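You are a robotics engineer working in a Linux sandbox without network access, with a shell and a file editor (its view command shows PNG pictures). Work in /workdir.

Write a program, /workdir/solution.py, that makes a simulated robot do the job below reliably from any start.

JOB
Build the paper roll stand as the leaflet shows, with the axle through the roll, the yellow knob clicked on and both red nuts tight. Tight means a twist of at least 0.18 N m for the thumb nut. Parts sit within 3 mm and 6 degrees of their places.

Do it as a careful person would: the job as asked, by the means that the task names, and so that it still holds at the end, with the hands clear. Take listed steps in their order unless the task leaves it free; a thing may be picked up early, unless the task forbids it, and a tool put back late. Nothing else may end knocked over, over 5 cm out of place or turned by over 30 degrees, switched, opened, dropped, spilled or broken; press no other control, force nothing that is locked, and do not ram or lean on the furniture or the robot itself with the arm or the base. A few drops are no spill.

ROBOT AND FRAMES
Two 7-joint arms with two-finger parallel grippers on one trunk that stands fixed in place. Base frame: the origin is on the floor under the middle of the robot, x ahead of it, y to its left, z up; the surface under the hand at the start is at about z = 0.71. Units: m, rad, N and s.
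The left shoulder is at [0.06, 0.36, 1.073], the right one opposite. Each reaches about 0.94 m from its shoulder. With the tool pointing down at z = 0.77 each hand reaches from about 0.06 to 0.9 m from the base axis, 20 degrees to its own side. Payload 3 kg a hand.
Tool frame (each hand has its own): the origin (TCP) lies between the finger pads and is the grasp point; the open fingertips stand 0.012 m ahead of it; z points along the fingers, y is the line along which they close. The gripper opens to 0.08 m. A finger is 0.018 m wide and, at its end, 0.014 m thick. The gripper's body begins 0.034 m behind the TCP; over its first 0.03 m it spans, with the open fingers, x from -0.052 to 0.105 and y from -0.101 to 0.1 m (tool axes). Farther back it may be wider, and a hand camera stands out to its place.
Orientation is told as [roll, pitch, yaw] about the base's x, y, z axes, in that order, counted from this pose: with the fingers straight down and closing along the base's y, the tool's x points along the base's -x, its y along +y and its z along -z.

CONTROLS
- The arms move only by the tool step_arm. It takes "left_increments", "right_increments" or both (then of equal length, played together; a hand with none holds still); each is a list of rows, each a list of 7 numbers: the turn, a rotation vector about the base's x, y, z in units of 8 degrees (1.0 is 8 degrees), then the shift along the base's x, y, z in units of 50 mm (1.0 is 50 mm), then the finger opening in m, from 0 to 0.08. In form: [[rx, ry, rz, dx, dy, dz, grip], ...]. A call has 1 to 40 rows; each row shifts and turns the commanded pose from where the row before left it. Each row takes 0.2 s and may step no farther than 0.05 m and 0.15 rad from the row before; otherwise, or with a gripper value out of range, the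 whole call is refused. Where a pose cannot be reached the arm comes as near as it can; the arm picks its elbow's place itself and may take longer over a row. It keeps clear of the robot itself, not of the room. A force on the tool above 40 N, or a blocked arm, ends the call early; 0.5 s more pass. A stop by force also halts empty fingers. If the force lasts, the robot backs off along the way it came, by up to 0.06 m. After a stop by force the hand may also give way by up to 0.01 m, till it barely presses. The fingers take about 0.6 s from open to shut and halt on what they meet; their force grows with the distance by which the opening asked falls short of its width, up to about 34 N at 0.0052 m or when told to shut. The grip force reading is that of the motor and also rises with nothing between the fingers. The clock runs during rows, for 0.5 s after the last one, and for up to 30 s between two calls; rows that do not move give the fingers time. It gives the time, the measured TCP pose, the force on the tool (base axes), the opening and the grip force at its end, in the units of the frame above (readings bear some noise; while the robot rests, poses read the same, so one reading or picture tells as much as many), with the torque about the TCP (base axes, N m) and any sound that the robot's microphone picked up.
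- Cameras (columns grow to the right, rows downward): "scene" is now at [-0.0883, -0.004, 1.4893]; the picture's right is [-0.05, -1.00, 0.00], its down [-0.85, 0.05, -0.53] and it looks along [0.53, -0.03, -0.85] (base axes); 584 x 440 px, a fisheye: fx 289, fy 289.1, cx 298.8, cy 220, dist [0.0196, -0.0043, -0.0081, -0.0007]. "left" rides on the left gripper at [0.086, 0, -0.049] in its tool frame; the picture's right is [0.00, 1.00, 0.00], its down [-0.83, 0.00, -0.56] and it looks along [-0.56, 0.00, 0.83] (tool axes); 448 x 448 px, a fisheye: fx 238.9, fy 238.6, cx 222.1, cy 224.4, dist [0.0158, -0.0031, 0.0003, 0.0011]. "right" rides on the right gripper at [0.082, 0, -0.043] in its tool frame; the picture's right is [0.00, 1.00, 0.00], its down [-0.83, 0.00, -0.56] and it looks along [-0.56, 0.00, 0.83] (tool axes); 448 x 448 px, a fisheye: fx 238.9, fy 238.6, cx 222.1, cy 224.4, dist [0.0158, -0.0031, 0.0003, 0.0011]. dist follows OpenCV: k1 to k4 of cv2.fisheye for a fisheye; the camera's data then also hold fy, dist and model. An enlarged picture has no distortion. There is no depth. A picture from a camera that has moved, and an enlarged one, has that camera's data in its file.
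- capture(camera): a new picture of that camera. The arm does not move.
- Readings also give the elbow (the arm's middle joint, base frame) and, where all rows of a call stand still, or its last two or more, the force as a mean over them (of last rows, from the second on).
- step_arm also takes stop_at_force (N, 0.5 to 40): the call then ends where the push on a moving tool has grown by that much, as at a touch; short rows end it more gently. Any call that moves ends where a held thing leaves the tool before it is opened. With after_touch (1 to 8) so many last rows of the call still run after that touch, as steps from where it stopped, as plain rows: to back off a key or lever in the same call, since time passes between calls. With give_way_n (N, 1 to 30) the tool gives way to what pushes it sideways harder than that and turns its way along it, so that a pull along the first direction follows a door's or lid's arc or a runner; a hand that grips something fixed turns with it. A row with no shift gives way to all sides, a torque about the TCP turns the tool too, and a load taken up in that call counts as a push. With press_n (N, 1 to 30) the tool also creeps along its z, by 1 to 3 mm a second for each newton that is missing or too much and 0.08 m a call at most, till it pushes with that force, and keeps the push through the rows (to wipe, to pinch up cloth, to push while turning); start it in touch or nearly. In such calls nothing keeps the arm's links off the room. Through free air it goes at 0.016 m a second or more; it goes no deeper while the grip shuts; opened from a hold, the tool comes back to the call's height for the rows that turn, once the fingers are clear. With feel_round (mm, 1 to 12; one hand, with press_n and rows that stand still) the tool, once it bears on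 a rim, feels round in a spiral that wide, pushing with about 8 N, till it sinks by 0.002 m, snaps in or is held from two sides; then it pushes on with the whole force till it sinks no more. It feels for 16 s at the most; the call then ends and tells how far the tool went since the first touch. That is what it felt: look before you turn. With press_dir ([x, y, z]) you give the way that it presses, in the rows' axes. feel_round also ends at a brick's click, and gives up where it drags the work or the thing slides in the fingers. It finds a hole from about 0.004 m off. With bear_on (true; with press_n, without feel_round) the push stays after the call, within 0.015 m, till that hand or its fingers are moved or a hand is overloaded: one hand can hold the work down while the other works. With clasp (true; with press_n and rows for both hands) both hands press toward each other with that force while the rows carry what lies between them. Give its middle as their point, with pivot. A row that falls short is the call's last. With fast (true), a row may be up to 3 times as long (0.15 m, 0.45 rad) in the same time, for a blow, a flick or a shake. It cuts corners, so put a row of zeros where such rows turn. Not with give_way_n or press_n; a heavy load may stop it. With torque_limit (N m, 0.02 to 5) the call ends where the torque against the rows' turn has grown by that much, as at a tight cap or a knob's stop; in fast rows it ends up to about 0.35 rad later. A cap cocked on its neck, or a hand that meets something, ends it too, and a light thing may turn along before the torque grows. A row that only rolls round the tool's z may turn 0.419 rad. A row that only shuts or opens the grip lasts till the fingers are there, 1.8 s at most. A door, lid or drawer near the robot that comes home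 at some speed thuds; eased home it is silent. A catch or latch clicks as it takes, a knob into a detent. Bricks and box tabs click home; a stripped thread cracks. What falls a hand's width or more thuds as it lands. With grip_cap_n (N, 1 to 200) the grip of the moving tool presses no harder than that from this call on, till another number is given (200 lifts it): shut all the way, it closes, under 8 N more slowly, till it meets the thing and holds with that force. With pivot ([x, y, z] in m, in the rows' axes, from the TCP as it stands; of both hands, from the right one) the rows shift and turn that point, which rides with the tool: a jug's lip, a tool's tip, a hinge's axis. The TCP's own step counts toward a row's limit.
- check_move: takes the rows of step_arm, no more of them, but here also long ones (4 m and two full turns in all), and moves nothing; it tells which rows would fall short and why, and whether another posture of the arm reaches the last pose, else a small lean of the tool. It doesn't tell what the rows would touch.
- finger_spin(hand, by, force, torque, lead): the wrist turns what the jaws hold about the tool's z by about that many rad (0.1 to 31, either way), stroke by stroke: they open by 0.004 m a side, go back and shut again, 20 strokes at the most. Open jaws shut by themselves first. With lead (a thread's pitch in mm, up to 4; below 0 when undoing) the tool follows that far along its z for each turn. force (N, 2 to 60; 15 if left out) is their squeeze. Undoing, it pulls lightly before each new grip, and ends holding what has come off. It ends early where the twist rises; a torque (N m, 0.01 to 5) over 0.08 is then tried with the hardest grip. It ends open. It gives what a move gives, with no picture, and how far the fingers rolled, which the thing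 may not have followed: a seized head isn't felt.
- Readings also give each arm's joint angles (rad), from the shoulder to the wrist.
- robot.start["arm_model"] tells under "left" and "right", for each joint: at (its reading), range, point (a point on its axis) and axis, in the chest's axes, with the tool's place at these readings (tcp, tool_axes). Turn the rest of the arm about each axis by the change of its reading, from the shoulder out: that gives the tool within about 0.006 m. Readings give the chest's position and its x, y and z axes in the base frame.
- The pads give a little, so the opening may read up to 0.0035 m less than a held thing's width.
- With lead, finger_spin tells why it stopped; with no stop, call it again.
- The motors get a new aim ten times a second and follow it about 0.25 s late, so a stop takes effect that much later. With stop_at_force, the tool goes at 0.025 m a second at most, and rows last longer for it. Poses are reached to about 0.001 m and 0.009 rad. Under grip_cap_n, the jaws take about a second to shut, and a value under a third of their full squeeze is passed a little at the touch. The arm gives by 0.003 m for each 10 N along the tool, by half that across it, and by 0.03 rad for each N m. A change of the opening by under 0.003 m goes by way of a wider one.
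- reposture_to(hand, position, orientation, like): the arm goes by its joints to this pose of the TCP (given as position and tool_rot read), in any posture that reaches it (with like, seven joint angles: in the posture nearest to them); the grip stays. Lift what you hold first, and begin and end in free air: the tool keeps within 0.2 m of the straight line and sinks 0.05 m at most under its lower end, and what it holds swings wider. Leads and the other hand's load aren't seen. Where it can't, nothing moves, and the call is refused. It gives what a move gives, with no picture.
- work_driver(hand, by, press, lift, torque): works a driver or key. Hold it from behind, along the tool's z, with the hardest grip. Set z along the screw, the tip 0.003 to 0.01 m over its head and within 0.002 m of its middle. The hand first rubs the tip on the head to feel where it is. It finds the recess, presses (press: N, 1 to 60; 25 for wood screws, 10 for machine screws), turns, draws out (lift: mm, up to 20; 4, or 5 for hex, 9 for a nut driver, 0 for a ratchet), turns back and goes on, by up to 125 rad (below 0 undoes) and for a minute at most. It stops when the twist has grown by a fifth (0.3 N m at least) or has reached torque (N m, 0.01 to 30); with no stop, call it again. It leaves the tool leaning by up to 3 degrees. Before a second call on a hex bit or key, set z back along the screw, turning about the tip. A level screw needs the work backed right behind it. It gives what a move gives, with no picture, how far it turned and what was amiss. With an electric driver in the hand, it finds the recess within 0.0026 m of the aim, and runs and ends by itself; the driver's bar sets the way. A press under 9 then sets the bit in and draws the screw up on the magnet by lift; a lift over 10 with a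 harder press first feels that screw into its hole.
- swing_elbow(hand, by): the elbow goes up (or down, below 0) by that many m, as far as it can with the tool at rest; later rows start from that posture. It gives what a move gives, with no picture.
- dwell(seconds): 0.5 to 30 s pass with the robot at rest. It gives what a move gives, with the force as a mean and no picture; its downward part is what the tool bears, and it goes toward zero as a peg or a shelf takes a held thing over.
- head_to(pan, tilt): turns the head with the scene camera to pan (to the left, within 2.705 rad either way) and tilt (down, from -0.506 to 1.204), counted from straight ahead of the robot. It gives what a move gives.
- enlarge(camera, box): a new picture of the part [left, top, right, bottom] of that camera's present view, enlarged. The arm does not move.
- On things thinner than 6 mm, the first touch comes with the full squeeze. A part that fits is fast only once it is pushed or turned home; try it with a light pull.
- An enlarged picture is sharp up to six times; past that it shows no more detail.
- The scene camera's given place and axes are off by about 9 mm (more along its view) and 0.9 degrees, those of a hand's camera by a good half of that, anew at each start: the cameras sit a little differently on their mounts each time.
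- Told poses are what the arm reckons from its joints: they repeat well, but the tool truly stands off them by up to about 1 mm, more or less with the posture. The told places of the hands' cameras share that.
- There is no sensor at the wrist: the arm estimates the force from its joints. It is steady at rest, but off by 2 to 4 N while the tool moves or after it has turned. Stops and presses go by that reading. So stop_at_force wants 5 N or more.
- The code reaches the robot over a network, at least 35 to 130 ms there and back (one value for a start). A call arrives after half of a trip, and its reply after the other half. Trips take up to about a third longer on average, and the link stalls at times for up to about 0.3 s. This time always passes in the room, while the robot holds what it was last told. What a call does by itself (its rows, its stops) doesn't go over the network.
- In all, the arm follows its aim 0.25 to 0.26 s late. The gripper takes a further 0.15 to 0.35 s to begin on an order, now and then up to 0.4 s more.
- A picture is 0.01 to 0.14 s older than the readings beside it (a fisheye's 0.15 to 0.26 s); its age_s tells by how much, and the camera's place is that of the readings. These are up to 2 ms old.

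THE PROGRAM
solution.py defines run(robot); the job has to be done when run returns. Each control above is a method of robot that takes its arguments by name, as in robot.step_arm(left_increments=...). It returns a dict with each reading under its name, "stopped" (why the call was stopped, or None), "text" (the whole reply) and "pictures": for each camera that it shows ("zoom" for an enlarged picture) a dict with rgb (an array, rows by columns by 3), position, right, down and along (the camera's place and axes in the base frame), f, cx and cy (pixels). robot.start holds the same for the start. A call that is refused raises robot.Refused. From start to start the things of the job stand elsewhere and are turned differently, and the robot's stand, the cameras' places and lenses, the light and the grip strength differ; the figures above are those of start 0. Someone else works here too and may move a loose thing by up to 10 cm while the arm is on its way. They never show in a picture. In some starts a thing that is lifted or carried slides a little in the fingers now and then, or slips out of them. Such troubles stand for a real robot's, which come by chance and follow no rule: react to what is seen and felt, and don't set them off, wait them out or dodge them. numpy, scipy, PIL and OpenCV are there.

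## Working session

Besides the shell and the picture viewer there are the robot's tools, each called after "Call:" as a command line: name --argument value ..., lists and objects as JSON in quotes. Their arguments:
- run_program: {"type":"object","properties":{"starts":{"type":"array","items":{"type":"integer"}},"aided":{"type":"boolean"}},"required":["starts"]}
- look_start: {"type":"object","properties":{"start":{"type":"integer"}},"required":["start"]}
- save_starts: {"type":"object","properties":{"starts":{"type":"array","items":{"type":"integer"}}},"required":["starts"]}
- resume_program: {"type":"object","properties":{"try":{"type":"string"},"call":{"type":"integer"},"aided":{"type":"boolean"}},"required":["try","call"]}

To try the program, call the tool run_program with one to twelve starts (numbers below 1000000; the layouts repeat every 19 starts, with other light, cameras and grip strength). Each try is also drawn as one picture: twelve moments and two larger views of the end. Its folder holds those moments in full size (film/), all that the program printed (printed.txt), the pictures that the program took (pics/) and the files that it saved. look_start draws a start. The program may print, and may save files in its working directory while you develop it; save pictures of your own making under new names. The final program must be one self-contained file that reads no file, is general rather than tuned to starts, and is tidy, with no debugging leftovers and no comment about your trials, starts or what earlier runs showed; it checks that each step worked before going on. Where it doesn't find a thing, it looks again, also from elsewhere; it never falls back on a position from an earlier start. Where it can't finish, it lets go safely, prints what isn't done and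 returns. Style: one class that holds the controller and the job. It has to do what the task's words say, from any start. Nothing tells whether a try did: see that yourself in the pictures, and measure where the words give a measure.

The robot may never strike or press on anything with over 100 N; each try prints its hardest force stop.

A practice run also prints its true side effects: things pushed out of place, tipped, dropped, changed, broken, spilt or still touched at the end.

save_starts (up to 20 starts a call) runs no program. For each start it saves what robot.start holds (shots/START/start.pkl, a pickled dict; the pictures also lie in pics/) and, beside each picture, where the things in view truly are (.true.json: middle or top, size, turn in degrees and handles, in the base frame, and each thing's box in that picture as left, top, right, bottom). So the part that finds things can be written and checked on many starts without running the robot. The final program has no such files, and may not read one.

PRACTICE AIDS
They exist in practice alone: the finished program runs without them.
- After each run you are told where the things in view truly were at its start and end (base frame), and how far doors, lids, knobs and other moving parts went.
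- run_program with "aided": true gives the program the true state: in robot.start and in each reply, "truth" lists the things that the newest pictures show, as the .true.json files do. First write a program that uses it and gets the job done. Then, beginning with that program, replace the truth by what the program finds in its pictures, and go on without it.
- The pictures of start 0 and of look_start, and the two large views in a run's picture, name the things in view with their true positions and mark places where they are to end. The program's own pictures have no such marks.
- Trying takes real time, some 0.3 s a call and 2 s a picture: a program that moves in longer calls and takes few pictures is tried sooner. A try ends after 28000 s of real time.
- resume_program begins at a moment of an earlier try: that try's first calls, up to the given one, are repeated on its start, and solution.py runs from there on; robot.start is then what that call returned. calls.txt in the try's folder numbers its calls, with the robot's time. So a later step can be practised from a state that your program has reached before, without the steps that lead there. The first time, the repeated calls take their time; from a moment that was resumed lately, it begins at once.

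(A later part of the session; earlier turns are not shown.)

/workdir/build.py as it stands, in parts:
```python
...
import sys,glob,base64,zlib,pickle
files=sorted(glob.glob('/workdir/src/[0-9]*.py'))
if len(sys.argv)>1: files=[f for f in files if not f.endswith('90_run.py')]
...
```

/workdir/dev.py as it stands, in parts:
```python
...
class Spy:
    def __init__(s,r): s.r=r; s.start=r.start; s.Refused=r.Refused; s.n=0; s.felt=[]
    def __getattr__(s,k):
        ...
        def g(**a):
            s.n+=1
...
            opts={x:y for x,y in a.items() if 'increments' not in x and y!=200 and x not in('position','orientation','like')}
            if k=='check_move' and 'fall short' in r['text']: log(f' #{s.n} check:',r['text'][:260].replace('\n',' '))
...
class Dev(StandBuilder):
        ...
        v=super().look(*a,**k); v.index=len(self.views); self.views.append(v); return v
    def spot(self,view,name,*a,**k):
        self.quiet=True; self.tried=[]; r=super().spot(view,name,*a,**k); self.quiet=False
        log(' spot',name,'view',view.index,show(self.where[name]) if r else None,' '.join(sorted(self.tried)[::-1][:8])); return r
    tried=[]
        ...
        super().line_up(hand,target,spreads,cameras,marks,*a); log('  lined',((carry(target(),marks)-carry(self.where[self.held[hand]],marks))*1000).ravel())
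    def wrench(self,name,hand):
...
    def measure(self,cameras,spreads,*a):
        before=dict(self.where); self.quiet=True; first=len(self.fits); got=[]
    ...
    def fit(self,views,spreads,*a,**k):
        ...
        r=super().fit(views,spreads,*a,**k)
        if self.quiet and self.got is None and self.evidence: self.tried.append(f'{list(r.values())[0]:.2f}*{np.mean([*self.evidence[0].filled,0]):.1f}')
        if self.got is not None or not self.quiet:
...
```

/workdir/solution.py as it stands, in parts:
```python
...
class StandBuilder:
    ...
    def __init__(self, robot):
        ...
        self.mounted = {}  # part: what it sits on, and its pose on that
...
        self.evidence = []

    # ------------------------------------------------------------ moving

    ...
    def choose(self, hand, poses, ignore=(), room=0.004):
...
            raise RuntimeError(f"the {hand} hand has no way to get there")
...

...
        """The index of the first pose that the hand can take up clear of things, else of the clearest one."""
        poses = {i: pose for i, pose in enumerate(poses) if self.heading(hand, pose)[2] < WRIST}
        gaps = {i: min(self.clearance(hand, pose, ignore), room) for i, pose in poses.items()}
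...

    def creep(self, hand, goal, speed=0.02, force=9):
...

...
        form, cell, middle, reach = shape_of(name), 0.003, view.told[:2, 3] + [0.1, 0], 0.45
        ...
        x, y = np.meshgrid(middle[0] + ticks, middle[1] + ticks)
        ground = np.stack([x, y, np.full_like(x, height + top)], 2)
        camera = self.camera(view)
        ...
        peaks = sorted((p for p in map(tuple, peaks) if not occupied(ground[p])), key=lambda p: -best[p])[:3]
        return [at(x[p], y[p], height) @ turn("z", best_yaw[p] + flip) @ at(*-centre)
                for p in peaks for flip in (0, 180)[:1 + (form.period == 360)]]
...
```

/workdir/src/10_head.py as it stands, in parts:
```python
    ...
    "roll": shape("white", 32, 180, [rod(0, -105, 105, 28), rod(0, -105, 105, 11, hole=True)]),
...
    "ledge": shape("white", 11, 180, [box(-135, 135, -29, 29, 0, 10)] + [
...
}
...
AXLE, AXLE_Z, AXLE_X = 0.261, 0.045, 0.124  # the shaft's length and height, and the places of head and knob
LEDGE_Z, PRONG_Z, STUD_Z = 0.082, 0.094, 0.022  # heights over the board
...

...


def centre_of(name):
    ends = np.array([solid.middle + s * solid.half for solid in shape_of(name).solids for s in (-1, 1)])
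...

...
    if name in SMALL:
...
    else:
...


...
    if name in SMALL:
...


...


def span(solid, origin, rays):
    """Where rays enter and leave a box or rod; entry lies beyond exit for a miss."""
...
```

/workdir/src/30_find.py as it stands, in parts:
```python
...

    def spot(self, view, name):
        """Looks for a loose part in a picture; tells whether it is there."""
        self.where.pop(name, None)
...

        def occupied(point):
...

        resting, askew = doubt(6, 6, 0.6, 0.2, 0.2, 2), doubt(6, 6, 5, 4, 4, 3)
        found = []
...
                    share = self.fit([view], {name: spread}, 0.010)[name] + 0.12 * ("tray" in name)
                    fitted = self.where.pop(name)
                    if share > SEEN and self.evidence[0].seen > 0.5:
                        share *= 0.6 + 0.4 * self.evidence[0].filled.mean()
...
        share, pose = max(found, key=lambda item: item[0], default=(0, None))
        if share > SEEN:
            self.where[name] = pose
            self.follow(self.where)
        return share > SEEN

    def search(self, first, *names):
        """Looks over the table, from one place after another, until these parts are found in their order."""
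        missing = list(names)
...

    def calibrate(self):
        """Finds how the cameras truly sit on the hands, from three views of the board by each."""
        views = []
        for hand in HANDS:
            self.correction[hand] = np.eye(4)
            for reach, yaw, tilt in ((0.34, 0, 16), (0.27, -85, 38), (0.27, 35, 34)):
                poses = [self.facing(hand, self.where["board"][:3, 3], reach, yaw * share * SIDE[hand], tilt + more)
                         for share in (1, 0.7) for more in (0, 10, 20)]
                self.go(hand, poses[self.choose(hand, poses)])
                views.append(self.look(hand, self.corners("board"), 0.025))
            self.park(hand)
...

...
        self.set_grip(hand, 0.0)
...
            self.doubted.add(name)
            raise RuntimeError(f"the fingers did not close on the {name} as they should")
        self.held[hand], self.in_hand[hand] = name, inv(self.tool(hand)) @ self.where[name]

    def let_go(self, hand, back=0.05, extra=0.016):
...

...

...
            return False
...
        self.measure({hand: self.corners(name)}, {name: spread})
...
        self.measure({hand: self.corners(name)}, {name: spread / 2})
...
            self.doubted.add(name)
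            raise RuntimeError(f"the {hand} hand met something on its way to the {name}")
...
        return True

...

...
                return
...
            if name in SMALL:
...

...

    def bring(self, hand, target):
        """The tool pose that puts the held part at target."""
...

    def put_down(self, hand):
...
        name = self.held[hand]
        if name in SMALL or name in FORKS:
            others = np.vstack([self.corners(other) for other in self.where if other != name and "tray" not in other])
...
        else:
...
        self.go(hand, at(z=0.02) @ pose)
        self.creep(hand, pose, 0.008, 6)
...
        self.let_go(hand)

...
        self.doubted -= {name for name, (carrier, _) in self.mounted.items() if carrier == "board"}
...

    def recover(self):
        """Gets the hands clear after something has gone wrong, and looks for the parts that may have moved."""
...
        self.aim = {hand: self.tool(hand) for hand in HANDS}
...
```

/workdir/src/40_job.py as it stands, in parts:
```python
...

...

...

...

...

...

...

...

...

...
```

```bash
cd /workdir
python3 - <<'E'
def sub(f,a,b,n=1):
    s=open(f).read(); assert s.count(a)>=1,(f,a); assert n!=1 or s.count(a)==1,(f,a,s.count(a)); open(f,'w').write(s.replace(a,b))
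def cut(f,a,b,new):
    s=open(f).read(); i=s.index(a); j=s.index(b,i) if b else len(s); open(f,'w').write(s[:i]+new+s[j:])
H,B,F,J=['src/'+x for x in('10_head.py','20_body.py','30_find.py','40_job.py')]

sub(H,'''"knob": shape("yellow", 0, 0, [rod(2, 0, 18, 14), rod(2, 18, 21, 11)]),''',
 '''"knob": shape("yellow", 0, 0, [rod(2, 0, 18, 14), rod(2, 18, 21, 11), rod(2, 0, 13, 6.3, hole=True)]),''')
sub(H,'''AXLE, AXLE_Z, AXLE_X =''','''# How wide each part is between the fingers, and at what height and places along it it can be gripped.
GRIPS = {"fork": (54, 8.5, (16, 40, 65)), "axle": (28, 2, (-11.5,)), "roll": (56, 3, (0, -40, 40, -80, 80)),
         "ledge": (58, 14, (0, -40, 40, -80, 80, -120, 120)), "bar": (22, 14, (0, -50, 50, -100, 100)),
         "knob": (28, 16, (0,)), "nut": (27, 16, (0,))}
LEANS = (-22, 50)  # how far a hand can lean when it is down on the table
AXLE, AXLE_Z, AXLE_X =''')
sub(H,'''def centre_of(name):''','''def width_of(name):
    return GRIPS[name.rstrip("12")][0] * MM


def centre_of(name):''')
sub(H,'''def span(solid, origin, rays):''','''def ways_to_lie(name, pose):
    """Poses with the same middle in which a dropped part may have come to rest."""
    if name in SMALL:
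        turns = [turn("y", 180)] + [turn("z", yaw) @ turn("y", 90) for yaw in range(0, 360, 30)]
    else:
        turns = [turn(axis, angle) for axis in "xy" for angle in (-17, 17)] + [turn("x", 180)] * (name == "ledge")
    return [level(pose @ at(*centre_of(name))) @ tilt @ at(*-centre_of(name)) for tilt in [at(), *turns]]


def grasps_of(name, pose):
    """All grasps of a part that lies so, in its frame; those of a tumbled nut or knob allow to tip it up."""
    if name in SMALL:
        yaws = YAWS if pose[2, 2] < -0.7 else [yaw_of(pose @ turn("y", -90)) + flip for flip in (0, 180)]
        tools = [at(*carry(pose, centre_of(name))) @ down(yaw, lean) @ at(z=-0.004) for lean in LEANS for yaw in yaws]
        return sorted((inv(pose) @ tool for tool in tools), key=lambda grasp: setting_lean(name, inv(grasp))[1])
    _, height, places = GRIPS[name.rstrip("12")]
    return [turn("x", 180 * (pose[2, 2] < 0)) @ at(x * MM, 0, height * MM) @ down(yaw, lean)
            for lean in (0, 30) for x in places for yaw in (0, 180)]


def setting_lean(name, in_hand):
    """The hand's lean that best sets a held part down the right way up, and the tilt that is left."""
    lean = np.degrees(np.arctan2(in_hand[0, 2], -in_hand[2, 2]))
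    lean = (lean + 70) % 180 - 70 if name in FORKS else wrap(lean - 14) + 14
    return np.clip(lean, *LEANS), round(abs(lean - np.clip(lean, *LEANS)))


def span(solid, origin, rays):''')

sub(B,'''        self.where = {}
''','''        self.where = {}
        self.home = {}  # where each part lay at first
''')
sub(B,'''        self.doubted = set()
''','''        self.doubted = set()  # parts that have to be looked for
        self.mistaken = []  # places where something else was taken for a part
''')
sub(B,'''        """The index of the first pose that the hand can take up clear of things, else of the clearest one."""
        poses = {i: pose for i, pose in enumerate(poses) if self.heading(hand, pose)[2] < WRIST}
        gaps = {i: min(self.clearance(hand, pose, ignore), room) for i, pose in poses.items()}
        for i in sorted(gaps, key=lambda i: -gaps[i])[:16]:
            if gaps[i] > -0.002 and self.reaches(hand, *self.way_over(hand, poses[i])):
                return i
        raise RuntimeError(f"the {hand} hand has no way to get there")
''','''        if (index := self.best_of(hand, poses, ignore, room)) is None:
            raise RuntimeError(f"the {hand} hand has no way to get there")
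        return index

    def best_of(self, hand, poses, ignore=(), room=0.004):
        """The index of the first pose that the hand can take up clear of things, else of the clearest one."""
        poses = {i: pose for i, pose in enumerate(poses) if self.heading(hand, pose)[2] < WRIST}
        gaps = {i: min(self.clearance(hand, pose, ignore), room) for i, pose in poses.items()}
        return next((i for i in sorted(gaps, key=lambda i: -gaps[i])[:24]
                     if gaps[i] > -0.002 and self.reaches(hand, *self.way_over(hand, poses[i]))), None)
''')
sub(B,'''    def candidates(self, view, name, occupied):
        """Likely poses of a lying part, from a top view made of the picture; occupied tests for taken places."""''',
'''    def candidates(self, view, name, height, occupied):
        """Likely poses of a part that lies at that height, from a top view made of the picture."""''')
sub(B,"TABLE + form.rest + top","height + top")
sub(B,"at(x[p], y[p], TABLE + form.rest)","at(x[p], y[p], height)")

cut(F,'    def spot(self','    def calibrate(','''    def spot(self, view, name):
        """Looks for a loose part in a picture; tells whether it is there."""
        self.where.pop(name, None)
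        form, eye, flat = shape_of(name), self.camera(view)[:3, 3], name == "board" or "tray" in name
        alike = [other for other in self.where if shape_of(other).colour == form.colour and not flat
                 and other != "board" and other not in self.carried()]
        moved, lowest = bool(self.home) and not flat, points_of(name)[:, 2].min()

        def occupied(point):
            column = point + np.outer(np.linspace(-0.08, 0.08, 17), [0, 0, 1])
            return (any(distance(shape_of(other).solids[:3], carry(inv(self.where[other]), column)).min() < 0.006
                        for other in alike)
                    or any(np.linalg.norm(np.cross(unit(point - eye), place - eye)) < 0.02 for place in self.mistaken))

        resting, askew = doubt(6, 6, 0.6, 0.2, 0.2, 2), doubt(6, 6, 5, 4, 4, 3)
        found = []
        for height in (-lowest, 0.03 - lowest, 0.08 - lowest)[:1 if name in SMALL else 3] if moved else [form.rest]:
            for rank, pose in enumerate(self.candidates(view, name, TABLE + height, occupied)):
                lift = 0 if flat else max(self.floor(pose) - lowest - pose[2, 3], 0)
                pose = at(*(eye - pose[:3, 3]) * lift / (eye[2] - pose[2, 3])) @ pose
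                guesses = [(pose, resting)] + [(pose, askew)] * (not flat and name not in SMALL)
                for self.where[name], spread in guesses + [(way, askew) for way in ways_to_lie(name, pose)[1:] if moved]:
                    share = self.fit([view], {name: spread}, 0.010)[name] + 0.12 * ("tray" in name)
                    fitted = self.where.pop(name)
                    if share > SEEN and self.evidence[0].seen > 0.5:
                        share *= 0.6 + 0.4 * self.evidence[0].filled.mean()
                        share -= (0.04 if "tray" in name else 0.01) * rank + 0.06 * (spread is askew and not moved)
                        found.append((share, fitted))
        share, pose = max(found, key=lambda item: item[0], default=(0, None))
        if share > SEEN:
            self.where[name] = pose
            self.follow(self.where)
        return share > SEEN

    def search(self, first, *names):
        """Looks over the table, from one place after another, until these parts are found in their order."""
        missing = list(names)
        posts = [(0.42, 0.36, 0), (0.58, 0.33, 0), (0.48, 0.08, -20), (0.4, 0.5, -60), (0.62, 0.1, -90)]
        if self.home and names[0] in self.where:
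            x, y = self.where[names[0]][:2, 3]
            posts.insert(0, (np.clip(x, 0.4, 0.62), np.clip(y * SIDE[first], -0.05, 0.45), 0))
        for (x, y, yaw), hand in product(posts, (first, OTHER[first])):
            if not self.held[hand]:
                self.go(hand, at(x, y * SIDE[hand], TABLE + 0.35) @ down(yaw * SIDE[hand], 15))
            view = self.look(hand)
            while missing and self.spot(view, missing[0]):
                missing.pop(0)
            if not self.held[hand] and (missing or hand != first):
                self.park(hand)
            if not missing:
                return
        self.mistaken.clear()
        raise RuntimeError(f"the {missing[0]} is not to be seen")

    def examine(self, hand, name, guesses):
        """Makes out from two near views which of these guesses fits a part; tells whether any does."""
        points = np.vstack([carry(pose, points_of(name)[::4]) for pose in guesses])
        low, high = points.min(0), points.max(0)
        views, found = [], []
        for yaws, tilt in (((0, 30, -30, 60, -60), 22), ((-75, 75, -50, 50, -100, 100), 48)):
            self.watch(hand, (low + high) / 2, [yaw * SIDE[hand] for yaw in yaws], 0.16 + 0.4 * max(high - low), tilt)
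            views.append(self.look(hand, points, 0.025))
        for self.where[name] in guesses:
            self.fit(views, {name: doubt(8, 8, 8, 7, 7, 7)}, 0.016)
            share = self.fit(views, {name: LOOSE}, 0.005)[name]
            found.append((share * (len(self.evidence) == 2), self.where[name]))
        share, self.where[name] = max(found, key=lambda item: item[0])
        if name in ("axle", "roll"):
            direction = self.where[name][:3, 0]
            self.where[name] = level(self.where[name]) @ turn("y", -np.degrees(np.arcsin(direction[2])))
        return share > SEEN

    def find_again(self, name):
        """Finds a part that has been moved or dropped. The axle may be in the roll."""
        hand = "right" if name in SMALL or name in FORKS else "left"
        if self.held[hand]:
            self.put_down(hand)
        self.park(OTHER[hand])
        if name == "axle":
            self.mounted.pop(name, None)
            before = self.where.get(name)
            guesses = [self.where["roll"] @ turn("z", flip) @ at(-x, 0, -0.0035)
                       for flip in (0, 180) for x in np.arange(0.11, 0.22, 0.015)]
            if self.threaded and self.examine(hand, name, guesses):
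                self.note_axle()
                self.doubted.discard(name)
                return
            self.threaded, self.where[name] = False, before
        self.search(hand, name)
        if name != "board" and not self.examine(hand, name, ways_to_lie(name, self.where[name])):
            self.mistaken.append(carry(self.where.pop(name), centre_of(name)))
            raise RuntimeError(f"what looked like the {name} is something else")
        self.doubted.discard(name)

    def note_axle(self):
        """Counts the axle as riding in the roll, which then points the way the axle does."""
        if self.where["roll"][:3, 0] @ self.where["axle"][:3, 0] < 0:
            self.where["roll"] = self.where["roll"] @ turn("z", 180)
        self.mounted["axle"] = "roll", at(carry(inv(self.where["roll"]), self.where["axle"][:3, 3])[0], 0, -0.0035)

''')
sub(B,'''        self.evidence = []

    # --''','''        self.threaded = False  # whether the axle has been put into the roll
        self.evidence = []

    # --''')
sub(B,'''        self.taken_at = {}  # the tool pose at which it was gripped
''','')
sub(F,'''        self.taken_at[hand] = self.aim[hand]
''','')
sub(F,'''    def close_on(self, hand, name, width):
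        self.set_grip(hand, 0.0)
        if not -0.006 < self.opening(hand) - width < 0.003:
            self.set_grip(hand, min(width + 0.018, OPEN))
''','''    def close_on(self, hand, name):
        self.set_grip(hand, 0.0)
        if not -0.006 < self.opening(hand) - width_of(name) < 0.003:
            self.set_grip(hand, width_of(name) + 0.018)
''')
cut(F,'    def take(self','    def bring(','''    def take(self, hand, name, grasps, spread=LYING):
        """Grips a part at the first of these grasps, given in its frame, that is free; tells whether one is."""
        def goal(grasp):
            pose = self.where[name] @ grasp
            return at(z=max(self.floor(pose) + 0.0015 - self.hull(hand, pose)[:, 2].min(), 0)) @ pose

        self.set_grip(hand, width_of(name) + 0.018)
        if (index := self.best_of(hand, map(goal, grasps), [name, *self.riders(name)])) is None:
            return False
        grasp = grasps[index]
        self.go(hand, goal(grasp) @ at(z=-0.07))
        self.measure({hand: self.corners(name)}, {name: spread})
        self.move(hand, goal(grasp) @ at(z=-0.028), speed=0.1)
        self.measure({hand: self.corners(name)}, {name: spread / 2})
        self.move(hand, goal(grasp) @ at(z=-0.024), settle=0)
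        if not self.creep(hand, goal(grasp)):
            self.doubted.add(name)
            raise RuntimeError(f"the {hand} hand met something on its way to the {name}")
        self.close_on(hand, name)
        return True

    def grasp(self, hand, name, grasp, spread):
        """Grips a part that cannot be laid elsewhere."""
        if not self.take(hand, name, [grasp], spread):
            raise RuntimeError(f"the {hand} hand cannot get at the {name}")

    def fetch(self, hand, name, grasp):
        """Picks up a loose part at this grasp. One that has tumbled or lies awkwardly is first laid right."""
        for _ in range(5):
            if self.held[hand] == name:
                return
            pose = self.where[name]
            grasps = [turn("x", 180 * (name in FORKS and pose[2, 2] < 0)) @ grasp]
            if name in SMALL:
                grasps = sorted((turn("z", yaw) @ grasp for yaw in YAWS),
                                key=lambda turned: abs(self.heading(hand, pose @ turned)[0]))
            upright = pose[2, 2] > 0.8 or name in FORKS
            if not (upright and self.take(hand, name, grasps, UPRIGHT if name in SMALL else LYING)):
                self.lay_right(hand, name)
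        raise RuntimeError(f"the {name} does not come to lie right")

    def lay_right(self, hand, name):
        """Takes a part any way it can be taken and lays it down where it is easy to get at."""
        if not self.take(hand, name, grasps_of(name, self.where[name]), LOOSE / 2):
            self.doubted.add(name)
            raise RuntimeError(f"the {hand} hand cannot get at the {name}")
        self.put_down(hand)
        if self.examine(hand, name, ways_to_lie(name, self.where[name])):
            self.doubted.discard(name)
        self.find_doubted()

''')
cut(F,'    def put_down(self',None,'''    def put_down(self, hand):
        """Lays a long part back where it lay at first, and any other at the most open place on the small tray."""
        name = self.held[hand]
        if name in SMALL or name in FORKS:
            others = np.vstack([self.corners(other) for other in self.where if other != name and "tray" not in other])
            places = [carry(self.where["small tray"], [x, y, 0.004])
                      for x, y in product((-0.05, -0.025, 0, 0.025, 0.05), repeat=2)]
            place = max(places, key=lambda place: np.linalg.norm(others - place, axis=1).min())
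            middle = carry(self.in_hand[hand], centre_of(name))
            poses = [at(*place) @ down(yaw, setting_lean(name, self.in_hand[hand])[0]) @ at(*-middle) for yaw in YAWS]
            poses = [at(z=place[2] - self.hull(hand, pose)[:, 2].min()) @ pose for pose in poses]
            if name in FORKS:
                poses.sort(key=lambda pose: abs(wrap(yaw_of(pose @ self.in_hand[hand]) - yaw_of(self.home[name]))))
        else:
            poses = [at(x) @ self.home[name] @ inv(self.in_hand[hand]) for x in (0, -0.012, 0.012, -0.025, 0.025)]
        pose = poses[self.choose(hand, [at(z=0.005) @ pose for pose in poses], ["small tray", "large tray"])]
        self.go(hand, at(z=0.02) @ pose)
        self.creep(hand, pose, 0.008, 6)
        self.doubted |= {name, *self.riders(name)}
        self.let_go(hand)

    def find_doubted(self):
        self.doubted -= {name for name, (carrier, _) in self.mounted.items() if carrier == "board"}
        while self.doubted:
            self.find_again(min(self.doubted, key=lambda name: (name != "board", name == "axle", name)))

    def recover(self):
        """Gets the hands clear after something has gone wrong, and looks for the parts that may have moved."""
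        self.note(self.robot.dwell(seconds=2))
        self.aim = {hand: self.tool(hand) for hand in HANDS}
        for hand in filter(self.lost, HANDS):
            self.doubted |= {self.held[hand], *self.riders(self.held[hand])}
            self.held[hand] = None
        for hand, name in self.held.items():
            if name and (name in self.mounted or name == self.held[OTHER[hand]]):
                self.let_go(hand)
            elif name and hand in self.entry:
                self.creep(hand, self.entry.pop(hand), 0.03, 15)
            elif not name and self.aim[hand][2, 3] < TABLE + 0.25:
                self.let_go(hand, 0.05, 0.016 * (self.grip[hand] == 0))
        for hand in sorted(HANDS, key=lambda hand: self.held[hand] is not None):
            if self.held[hand] in self.doubted:
                self.put_down(hand)
            if not self.held[hand]:
                self.set_grip(hand, OPEN)
            if not self.held[hand] or self.twist(hand) > 1.2:
                self.park(hand)
        if self.home:
            self.find_doubted()
''')

sub(J,'''        for hand in HANDS:
            self.park(hand)
        self.search("right", "board")
        self.calibrate()
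        self.search("right", *FORKS, "small tray", *SMALL)
        self.search("left", "ledge", "bar", "axle", "roll", "large tray")
''','''        self.where.clear()
        for hand in HANDS:
            self.park(hand)
        self.search("right", "board")
        self.park("right")
        self.calibrate()
        self.search("right", *FORKS, "small tray", *SMALL)
        self.park("right")
        self.search("left", "ledge", "bar", "axle", "roll", "large tray")
        self.park("left")
        for name in ("ledge", "bar", "roll"):
            self.point_right(name)
        self.home = dict(self.where)
''')
sub(J,'self.close_on("left", name, 0.054)','self.close_on("left", name)')
sub(J,'''            if self.held["right"] != name:
                lying = turn("x", 180 * (self.where[name][2, 2] < 0))
                self.take("right", name, lying @ at(0.016, 0, 0.0085) @ down(), 0.054)
''','''            self.fetch("right", name, at(0.016, 0, 0.0085) @ down())
''')
sub(J,'''        if self.held["right"] != name:
            self.take("right", name, at(z=0.016) @ down(), 0.028, UPRIGHT)
        self.put_down("right")
''','''        self.fetch("right", name, at(z=0.016) @ down())
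        self.put_down("right")
''')
sub(J,'self.take("left", name, FORK_GRASPS[np.argmax(lengths)], 0.054, LOOSE / 2)','self.grasp("left", name, FORK_GRASPS[np.argmax(lengths)], LOOSE / 2)')
cut(J,'    def thread_roll(','        def target(height=0.129)','''    def axle_pose(self, tip, rise=0.0):
        """The axle in line with the roll, its tip at that place along it."""
        return level(self.where["roll"]) @ at(tip - AXLE, 0, rise)

    def enter_roll(self):
        """Slides the axle into the roll. The left hand sights along it, and the right one watches from the side."""
        self.point_right("roll")
        self.go("left", self.bring("left", self.axle_pose(-0.125, 0.05)))
        self.watch("right", carry(self.where["roll"], [-0.15, 0, 0.02]), [65, 75, 55, 90], 0.44, 60)
        both = np.vstack([self.corners("axle"), self.around("roll", -0.05, size=0.04)])
        self.measure({"left": None, "right": both}, {"axle": HELD, "roll": LYING / 3}, 0.01)
        self.move("left", *(self.bring("left", self.axle_pose(tip)) for tip in (-0.125, -0.115)), speed=0.05)
        both = np.vstack([self.corners("axle"), self.around("roll", -0.05, size=0.04)])
        self.line_up("left", lambda: self.axle_pose(-0.115), {"axle": HELD, "roll": doubt(0.5, 1, 1, 0.2, 0.2, 0.2)},
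                     {"left": self.around("axle", 0.15, size=0.03), "right": both}, [[AXLE, 0, 0]], 0.001)
        for tip in (-0.09, -0.05, 0.12):
            through = self.creep("left", self.bring("left", self.axle_pose(tip)), 0.04)
            before = self.where["roll"]
            self.measure({"left": self.around("roll", -0.105, size=0.04), "right": self.corners("roll")},
                         {"roll": doubt(4, 1, 1, 0.2, 0.2, 0.2)})
            if not through or apart(before, self.where["roll"])[0] > 0.007:
                raise RuntimeError("the axle does not go through the roll")
        self.threaded = True
        self.note_axle()
        self.park("right")

    def thread_roll(self):
        """Puts the axle through the roll as that lies on its tray, till it stands out alike at both ends."""
        if not self.held["left"]:
            self.watch("left", self.where["roll"][:3, 3], [-90, -60, 0], 0.24, 30)
            self.measure({"left": self.corners("roll")}, {"roll": LYING / 2})
            if not self.threaded:
                self.point_right("roll")
            off, angle = apart(self.where["roll"], self.home["roll"])
            if off > 0.04 or angle > 12:
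                self.lay_right("left", "roll")
        if not self.threaded:
            self.fetch("left", "axle", at(-0.0115, 0, 0.002) @ down(0, -12))
            self.enter_roll()
        elif abs(self.mounted["axle"][1][0, 3] + AXLE_X) > 0.003:
            self.grasp("left", "axle", at(-0.0115, 0, 0.002) @ down(0, -12), LYING / 2)
        if self.held["left"]:
            self.creep("left", self.bring("left", self.axle_pose(AXLE - AXLE_X, -0.003)))
            self.let_go("left", 0.08)
            self.measure({"left": self.corners("axle")}, {"axle": LOOSE / 2, "roll": LYING / 2})
            self.where["roll"] = level(self.where["roll"])
            self.note_axle()

    def mount_roll(self):
        if self.held["left"] != "roll":
            self.thread_roll()
            self.fetch("left", "roll", at(0.015, 0, 0.003) @ down())

''')
sub(J,'''        if self.held["right"] != "knob":
            self.take("right", "knob", at(z=0.017) @ down(0, -15), 0.028, UPRIGHT)
''','''        self.fetch("right", "knob", at(z=0.017) @ down(0, -15))
''')
sub(J,'self.take("left", "axle", at(-0.0165) @ down(0, -30), 0.028, ALONG)','self.grasp("left", "axle", at(-0.0165) @ down(0, -30), ALONG)')
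sub(J,'''    def mount_ledge(self):
        if self.held["left"] != "ledge":
            self.point_right("ledge")
            self.take("left", "ledge", at(-0.025, 0, 0.014) @ down(), 0.058)
''','''    def centre_roll(self):
        """Slides the roll along its axle to the middle of the stand."""
        for _ in range(3):
            self.watch("left", self.where["roll"][:3, 3], [0, -15, -30], 0.26, 40)
            self.measure({"left": self.corners("axle")}, {"roll": ALONG, "board": BOARD / 2})
            self.confirm("roll", at(self.on_board("roll")[0, 3], SLOT_Y * MM, AXLE_Z - 0.0035), ENDS)
            if abs(self.on_board("roll")[0, 3]) < 0.0017:
                return
            self.grasp("left", "roll", at(0.015, 0, 0.003) @ down(), ALONG / 2)
            self.creep("left", at(z=0.002) @ self.aim["left"])
            self.slide("left", 0, speed=0.01)
            self.let_go("left", 0.07)
        raise RuntimeError("the roll does not stay in the middle")

    def mount_ledge(self):
        if not self.held["left"]:
            self.point_right("ledge")
            self.fetch("left", "ledge", at(-0.025, 0, 0.014) @ down())
''')
sub(J,'''        if self.held["left"] != "bar":
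            self.point_right("bar")
            self.take("left", "bar", at(-0.136, 0, 0.0155) @ down(180, 50), 0.022)
''','''        if not self.held["left"]:
            self.point_right("bar")
            self.fetch("left", "bar", at(-0.136, 0, 0.0155) @ down(180, 50))
''')
sub(J,'''        if self.held["right"] != name:
            self.take("right", name, at(z=0.016) @ down(), 0.027, UPRIGHT)
''','''        self.fetch("right", name, at(z=0.016) @ down())
''')
sub(J,'''                 ("the ledge",''','''                 ("centring the roll", self.centre_roll),
                 ("the ledge",''')
sub(J,'''        self.felt = openings, twists[2:], self.reading[hand + "_wrist_torque"][2]
''','')
s=open('dev.py').read()
a=s.index('    def wrench(self'); b=s.index('    def measure(')
s=s[:a]+'''    def wrench(self,name,hand):
        self.robot.felt=[]; r=super().wrench(name,hand); f=[(x[hand+'_opening']*1000,x[hand+'_wrist_torque'][2]) for x in self.robot.felt[2:]]
        log('  wrench',f'{self.on_board(name)[2,3]*1000:.1f}',*np.array(f).T,round(r,2)); return r
    def examine(self,hand,name,guesses):
        self.quiet=True; self.tried=[]; first=len(self.views)
        try: r=super().examine(hand,name,guesses)
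        finally: self.quiet=False
        log(' examine',name,'views',first,r,show(self.where[name]),' '.join(t[:4] for t in self.tried[1::2]))
        self.fit(self.views[-2:],{name:LOOSE/100},0.003); return r
'''+s[b:]
s=s.replace("s.n=0; s.loud=True","s.n=0; s.felt=[]").replace("            r=f(**a)\n","            r=f(**a); s.felt.append({x:y for x,y in r.items() if x.endswith(('opening','torque'))})\n")
s=s.replace("""None,' '.join(self.tried)); return r""","""None,' '.join(sorted(self.tried)[::-1][:8])); return r""")
s=s.replace("self.evidence[0].filled.mean():.1f","np.mean([*self.evidence[0].filled,0]):.1f")
open('dev.py','w').write(s)
E
python3 build.py && python3 -m pyflakes solution.py; awk 'length>120' solution.py; cat o14.py
```

```text
                for self.where[name], spread in guesses + [(way, askew) for way in ways_to_lie(name, pose)[1:] if moved]:
exec(open('off.py').read())
for st in (0,1,2,5,6,7):
    s,l=load(f'runs/023_start{st}'); s.correction=l['corr']; T=truth(st)
    for v in l['views']:
        v.hands=[(hand_solids(.08),p,h) for _,p,h in v.hands]
    vs=[v for v in l['views'][7:11] if 'dist' in v.lens]
    s.where={'board':pickle.load(open(f'runs/023_start{st}/mark_survey.pkl','rb'))['where']['board']}
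    t0=time.time(); out=[]
    for names,hand in (((*FORKS,'small tray',*SMALL),'right'),(("ledge","bar","axle","roll","large tray"),'left')):
        miss=list(names)
        for v in vs:
            while v.hand==hand and miss and s.spot(v,miss[0]): miss.pop(0)
        for n in names:
            if n in miss: out.append(n+' MISSING'); continue
            c=carry(s.where[n],centre_of(n)); 
            if n=='large tray': ref=[t for t in T if 'paper roll' in t['name']][0]; ref=np.array(ref['centre'])+[.006,0,-.0265]
            else: ref=min((np.array(t['centre']) for t in T),key=lambda p:np.linalg.norm(p-c))
            out.append(f"{n} {np.round((c-ref)*1000).astype(int).tolist()}")
    print(st,f'{time.time()-t0:.0f}s','; '.join(out))
python3.13: No module named pyflakes
```

```bash
cd /workdir && cat > ed.py <<'E'
def sub(f,a,b,n=1):
    s=open(f).read(); assert s.count(a)>=1,(f,a); assert n!=1 or s.count(a)==1,(f,a,s.count(a)); open(f,'w').write(s.replace(a,b))
def cut(f,a,b,new):
    s=open(f).read(); i=s.index(a); j=s.index(b,i) if b else len(s); open(f,'w').write(s[:i]+new+s[j:])
H,B,F,J=['/workdir/src/'+x for x in('10_head.py','20_body.py','30_find.py','40_job.py')]
E
cat > lint.py <<'E'
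"poor man's lint: undefined names/attributes, unused things, long lines"
import ast,builtins,re,sys
src=open('/workdir/solution.py').read(); t=ast.parse(src)
for i,l in enumerate(src.split('\n'),1):
    if len(l)>120: print('long',i,l.strip()[:60])
stores={n.id for n in ast.walk(t) if isinstance(n,ast.Name) and isinstance(n.ctx,ast.Store)}|{n.name for n in ast.walk(t) if isinstance(n,(ast.FunctionDef,ast.ClassDef,ast.ExceptHandler))}|{n.arg for n in ast.walk(t) if isinstance(n,ast.arg)}|{(a.asname or a.name) for n in ast.walk(t) if isinstance(n,(ast.Import,ast.ImportFrom)) for a in n.names}
loads={n.id for n in ast.walk(t) if isinstance(n,ast.Name) and isinstance(n.ctx,ast.Load)}
print('undefined',loads-stores-set(dir(builtins)))
attrs={n.attr for n in ast.walk(t) if isinstance(n,ast.Attribute)}
print('unused',stores-loads-attrs-{'_','run','__init__',None})
own={n.attr for n in ast.walk(t) if isinstance(n,ast.Attribute) and isinstance(n.value,ast.Name) and n.value.id=='self'}
made={n.attr for n in ast.walk(t) if isinstance(n,ast.Attribute) and isinstance(n.ctx,ast.Store)}|{n.name for n in ast.walk(t) if isinstance(n,ast.FunctionDef)}
print('no attr',own-made); print(src.count('\n'),'lines')
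E
python3 - <<'E'
from ed import *
sub(H,'yaws = YAWS if pose[2, 2] < -0.7 else','yaws = YAWS if abs(pose[2, 2]) > 0.7 else')
sub(B,'''        self.threaded = False  # whether the axle has been put into the roll
''','')
cut(F,'    def spot(self','    def search(','''    def occupied(self, name, eye, point):
        """Whether what shows at a point is known to be something other than this part."""
        column = point + np.outer(np.linspace(-0.08, 0.08, 17), [0, 0, 1])
        alike = [other for other in self.where if other != name and other not in self.carried()
                 and (shape_of(other) is shape_of(name) or (name, other) == ("roll", "ledge"))]
        return (any(distance(shape_of(other).solids[:3], carry(inv(self.where[other]), column)).min() < 0.006
                    for other in alike)
                or any(np.linalg.norm(np.cross(unit(point - eye), place - eye)) < 0.02 for place in self.mistaken))

    def spot(self, view, name):
        """Looks for a loose part in a picture; tells whether it is there."""
        known, eye, flat = self.where, self.camera(view)[:3, 3], name == "board" or "tray" in name
        lowest, moved = points_of(name)[:, 2].min(), name in self.home and not flat
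        heights = np.array([0.0] if name in SMALL else [0.0, 0.03, 0.08]) - lowest if moved else [shape_of(name).rest]
        resting, askew = doubt(6, 6, 0.6, 0.2, 0.2, 2), doubt(6, 6, 5, 4, 4, 3)
        guesses, found = [], []
        for height in heights:
            for rank, pose in enumerate(self.candidates(view, name, TABLE + height)):
                lift = 0 if flat else max(self.floor(pose) - lowest - pose[2, 3], 0)
                pose = at(*(eye - pose[:3, 3]) * lift / (eye[2] - pose[2, 3])) @ pose
                handicap = (0.04 if "tray" in name else 0.01) * rank
                if not self.riders(name) or name != "board" or apart(pose, known[name])[1] < 90:
                    guesses.append((pose, resting, handicap))
                if moved:
                    guesses += [(way, askew, handicap) for way in ways_to_lie(name, pose)]
                elif not flat and name not in SMALL:
                    guesses.append((pose, askew, handicap + 0.06))
        for pose, spread, handicap in guesses:
            self.where = {**known, name: pose}
            share = self.fit([view], {name: spread}, 0.010)[name] + 0.12 * ("tray" in name)
            if share > SEEN and self.evidence[0].seen > (0.3 if name in self.home else 0.5):
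                found.append((share * (0.6 + 0.4 * self.evidence[0].filled.mean()) - handicap, self.where))
        share, where = max(found, key=lambda item: item[0], default=(0, None))
        self.where = where if share > SEEN else known
        return share > SEEN

''')
sub(B,'def candidates(self, view, name, height, occupied):','def candidates(self, view, name, height):')
sub(B,'''        peaks = sorted((p for p in map(tuple, peaks) if not occupied(ground[p])), key=lambda p: -best[p])[:3]
''','''        peaks = [p for p in map(tuple, peaks) if not self.occupied(name, camera[:3, 3], ground[p])]
''')
sub(B,'''                for p in peaks for flip in (0, 180)[:1 + (form.period == 360)]]''','''                for p in sorted(peaks, key=lambda p: -best[p])[:3] for flip in (0, 180)[:1 + (form.period == 360)]]''')
sub(F,'if self.home and names[0] in self.where:','if names[0] in self.where:')
sub(F,'''            share = self.fit(views, {name: LOOSE}, 0.005)[name]
            found.append((share * (len(self.evidence) == 2), self.where[name]))
''','''            found.append((self.fit(views, {name: LOOSE}, 0.005)[name], self.where[name]))
''')
cut(F,'        if name == "axle":\n','    def note_axle','''        if name in self.riders("roll"):
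            depth = -self.mounted.pop(name)[1][0, 3]
            guesses = [self.where["roll"] @ turn("z", flip) @ at(-x, 0, -0.0035)
                       for flip in (0, 180) for x in depth + np.arange(-0.075, 0.08, 0.015) if x > 0.1]
            if self.examine(hand, name, guesses):
                self.note_axle()
                return
        before = self.where[name]
        self.search(hand, name)
        if name == "board":
            self.watch(hand, self.where[name][:3, 3], [0, -30, 30], 0.32, 25)
            self.measure({hand: self.corners(name)}, {name: BOARD})
        elif not self.examine(hand, name, ways_to_lie(name, self.where[name])):
            self.mistaken.append(carry(self.where[name], centre_of(name)))
            self.where[name] = before
            raise RuntimeError(f"what looked like the {name} is something else")

''')
sub(F,'''turn("y", -np.degrees(np.arcsin(direction[2])))
        return share > SEEN
''','''turn("y", -np.degrees(np.arcsin(direction[2])))
        if share > SEEN:
            self.doubted.discard(name)
        return share > SEEN
''')
sub(F,'''        if self.examine(hand, name, ways_to_lie(name, self.where[name])):
            self.doubted.discard(name)
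        self.find_doubted()
''','''        self.examine(hand, name, ways_to_lie(name, self.where[name]))
        self.find_doubted()
''')
sub(F,'''        self.held[hand], self.in_hand[hand] = name, inv(self.tool(hand)) @ self.where[name]
''','''        if name in SMALL:
            x, y, _ = self.tool(hand)[:3, 1] @ self.where[name][:3, :3]
            self.where[name] = self.where[name] @ turn("z", np.degrees(np.arctan2(-x, y)))
        self.held[hand], self.in_hand[hand] = name, inv(self.tool(hand)) @ self.where[name]
''')
sub(F,'''            poses = [at(x) @ self.home[name] @ inv(self.in_hand[hand]) for x in (0, -0.012, 0.012, -0.025, 0.025)]
''','''            lying = self.home[name] @ (at(z=0.016) @ turn("x", 180) if self.in_hand[hand][2, 2] > 0 else at())
            poses = [at(x) @ lying @ inv(self.in_hand[hand]) for x in (0, -0.012, 0.012, -0.025, 0.025)]
''')
sub(F,'''        self.doubted -= {name for name, (carrier, _) in self.mounted.items() if carrier == "board"}
        while''','''        self.doubted = {"board" if name in self.riders("board") else name for name in self.doubted}
        while''')
sub(J,'''            arrived = self.play({"left": route + route[-1:] * 2}, stop_at_force=16)
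            self.where["board"] = self.where[name] @ inv(seat)
''','''            try:
                arrived = self.play({"left": route + route[-1:] * 2}, stop_at_force=16)
            finally:
                self.where["board"] = self.where[name] @ inv(seat)
''')
cut(J,'    def enter_roll(','    def mount_roll(','''    def watch_axle(self):
        self.watch("right", carry(self.where["roll"], [-0.15, 0, 0.02]), [65, 75, 55, 90], 0.44, 60)

    def aim_axle(self):
        """Brings the axle's tip before the roll. The left hand sights along it, the right watches from the side."""
        def both():
            return np.vstack([self.corners("axle"), self.around("roll", -0.05, size=0.04)])

        self.point_right("roll")
        self.go("left", self.bring("left", self.axle_pose(-0.125, 0.05)))
        self.watch_axle()
        self.measure({"left": None, "right": both()}, {"axle": HELD, "roll": LYING / 3}, 0.01)
        self.move("left", *(self.bring("left", self.axle_pose(tip)) for tip in (-0.125, -0.115)), speed=0.05)
        self.line_up("left", lambda: self.axle_pose(-0.115), {"axle": HELD, "roll": doubt(0.5, 1, 1, 0.2, 0.2, 0.2)},
                     {"left": self.around("axle", 0.15, size=0.03), "right": both()}, [[AXLE, 0, 0]], 0.001)

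    def push_axle(self):
        """Pushes the axle through the roll in stages, making sure that the roll stays where it is."""
        for tip in (-0.09, -0.05, 0.12):
            if tip > carry(inv(self.where["roll"]) @ self.where["axle"], [AXLE, 0, 0])[0]:
                through = self.creep("left", self.bring("left", self.axle_pose(tip)), 0.04)
                before = self.where["roll"]
                self.measure({"right": self.corners("roll")}, {"roll": doubt(4, 1, 1, 0.2, 0.2, 0.2)})
                if not through or apart(before, self.where["roll"])[0] > 0.006:
                    raise RuntimeError("the axle does not go through the roll")
                self.note_axle()
        self.creep("left", self.bring("left", self.axle_pose(AXLE - AXLE_X, -0.003)))
        self.let_go("left", 0.08)
        self.measure({"left": self.corners("axle")}, {"axle": LOOSE / 2, "roll": LYING / 2})
        self.where["roll"] = level(self.where["roll"])
        self.note_axle()

    def thread_roll(self):
        """Puts the axle through the roll as that lies on its tray, till it stands out alike at both ends."""
        if not self.held["left"]:
            self.watch("left", self.where["roll"][:3, 3], [-90, -60, 0], 0.24, 30)
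            self.measure({"left": self.corners("roll")}, {"roll": LYING / 2})
            if not self.riders("roll"):
                self.point_right("roll")
            off, angle = apart(self.where["roll"], self.home["roll"])
            if off > 0.04 or angle > 12:
                self.lay_right("left", "roll")
        by_head = at(-0.0115, 0, 0.002) @ down(0, -12)
        if not self.riders("roll"):
            self.fetch("left", "axle", by_head)
            self.aim_axle()
            self.push_axle()
        elif abs(self.riders("roll")["axle"][0, 3] + AXLE_X) > 0.003:
            self.grasp("left", "axle", by_head, LYING / 2)
            self.watch_axle()
            self.push_axle()
        self.park("right")

''')
sub(J,'''        del self.mounted["axle"]
''','''        self.mounted["axle"] = "roll", inv(self.where["roll"]) @ self.where["axle"]
''')
E
python3 build.py && python3 lint.py && sed -i 's/s.where={.board.:/s.home={}; s.where={"board":/' o14.py && python3 o14.py
```

```text
undefined set()
unused set()
no attr set()
1546 lines
0 18s fork1 [0, -1, 1]; fork2 [-1, -1, 1]; small tray [2, 1, 0]; knob [0, -1, 0]; nut1 [0, -1, 0]; nut2 [1, -1, 0]; ledge [0, -2, 1]; bar [0, -1, 1]; axle [-1, 1, 1]; roll [0, -1, 2]; large tray [2, 0, -1]
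1 9s fork1 [0, -2, 1]; fork2 [2, -1, 0]; small tray [1, 1, 0]; knob [0, 0, 0]; nut1 [0, 0, 0]; nut2 MISSING; ledge MISSING; bar MISSING; axle MISSING; roll MISSING; large tray MISSING
2 18s fork1 [-1, -3, 0]; fork2 [-1, -3, 0]; small tray [0, 0, 0]; knob [-1, -1, 1]; nut1 [0, -1, 0]; nut2 [0, -1, 0]; ledge [0, -3, 0]; bar [0, -2, 0]; axle [1, -1, 1]; roll [0, -2, 1]; large tray [2, 0, 0]
5 18s fork1 [-1, -1, 1]; fork2 [-1, -1, 1]; small tray [1, -1, -1]; knob [-2, 2, 0]; nut1 [-1, -1, 0]; nut2 [-1, 0, 0]; ledge [-1, -1, 0]; bar [-1, 0, 1]; axle [-1, 1, 0]; roll [-1, 0, 1]; large tray [-4, -1, 0]
6 18s fork1 [-1, -2, 1]; fork2 [0, -2, 0]; small tray [-36, -45, -5]; knob [0, 1, 0]; nut1 [0, 0, 0]; nut2 [0, 0, 0]; ledge [-2, -1, 0]; bar [-2, -1, 1]; axle [-2, 0, 1]; roll [-2, -1, 1]; large tray [-5, 0, 0]
7 18s fork1 [0, -3, 1]; fork2 [0, -3, 1]; small tray [1, -1, -1]; knob [2, -1, 0]; nut1 [0, 0, 0]; nut2 [-1, -1, 0]; ledge [-2, -2, 0]; bar [-1, 0, 1]; axle [0, 0, 1]; roll [-1, -1, 3]; large tray [-3, 1, 0]
```

```bash
cd /workdir && python3 build.py t.py && python3 -c "import ast;ast.parse(open('solution.py').read())"
```

```text
(no output)
```

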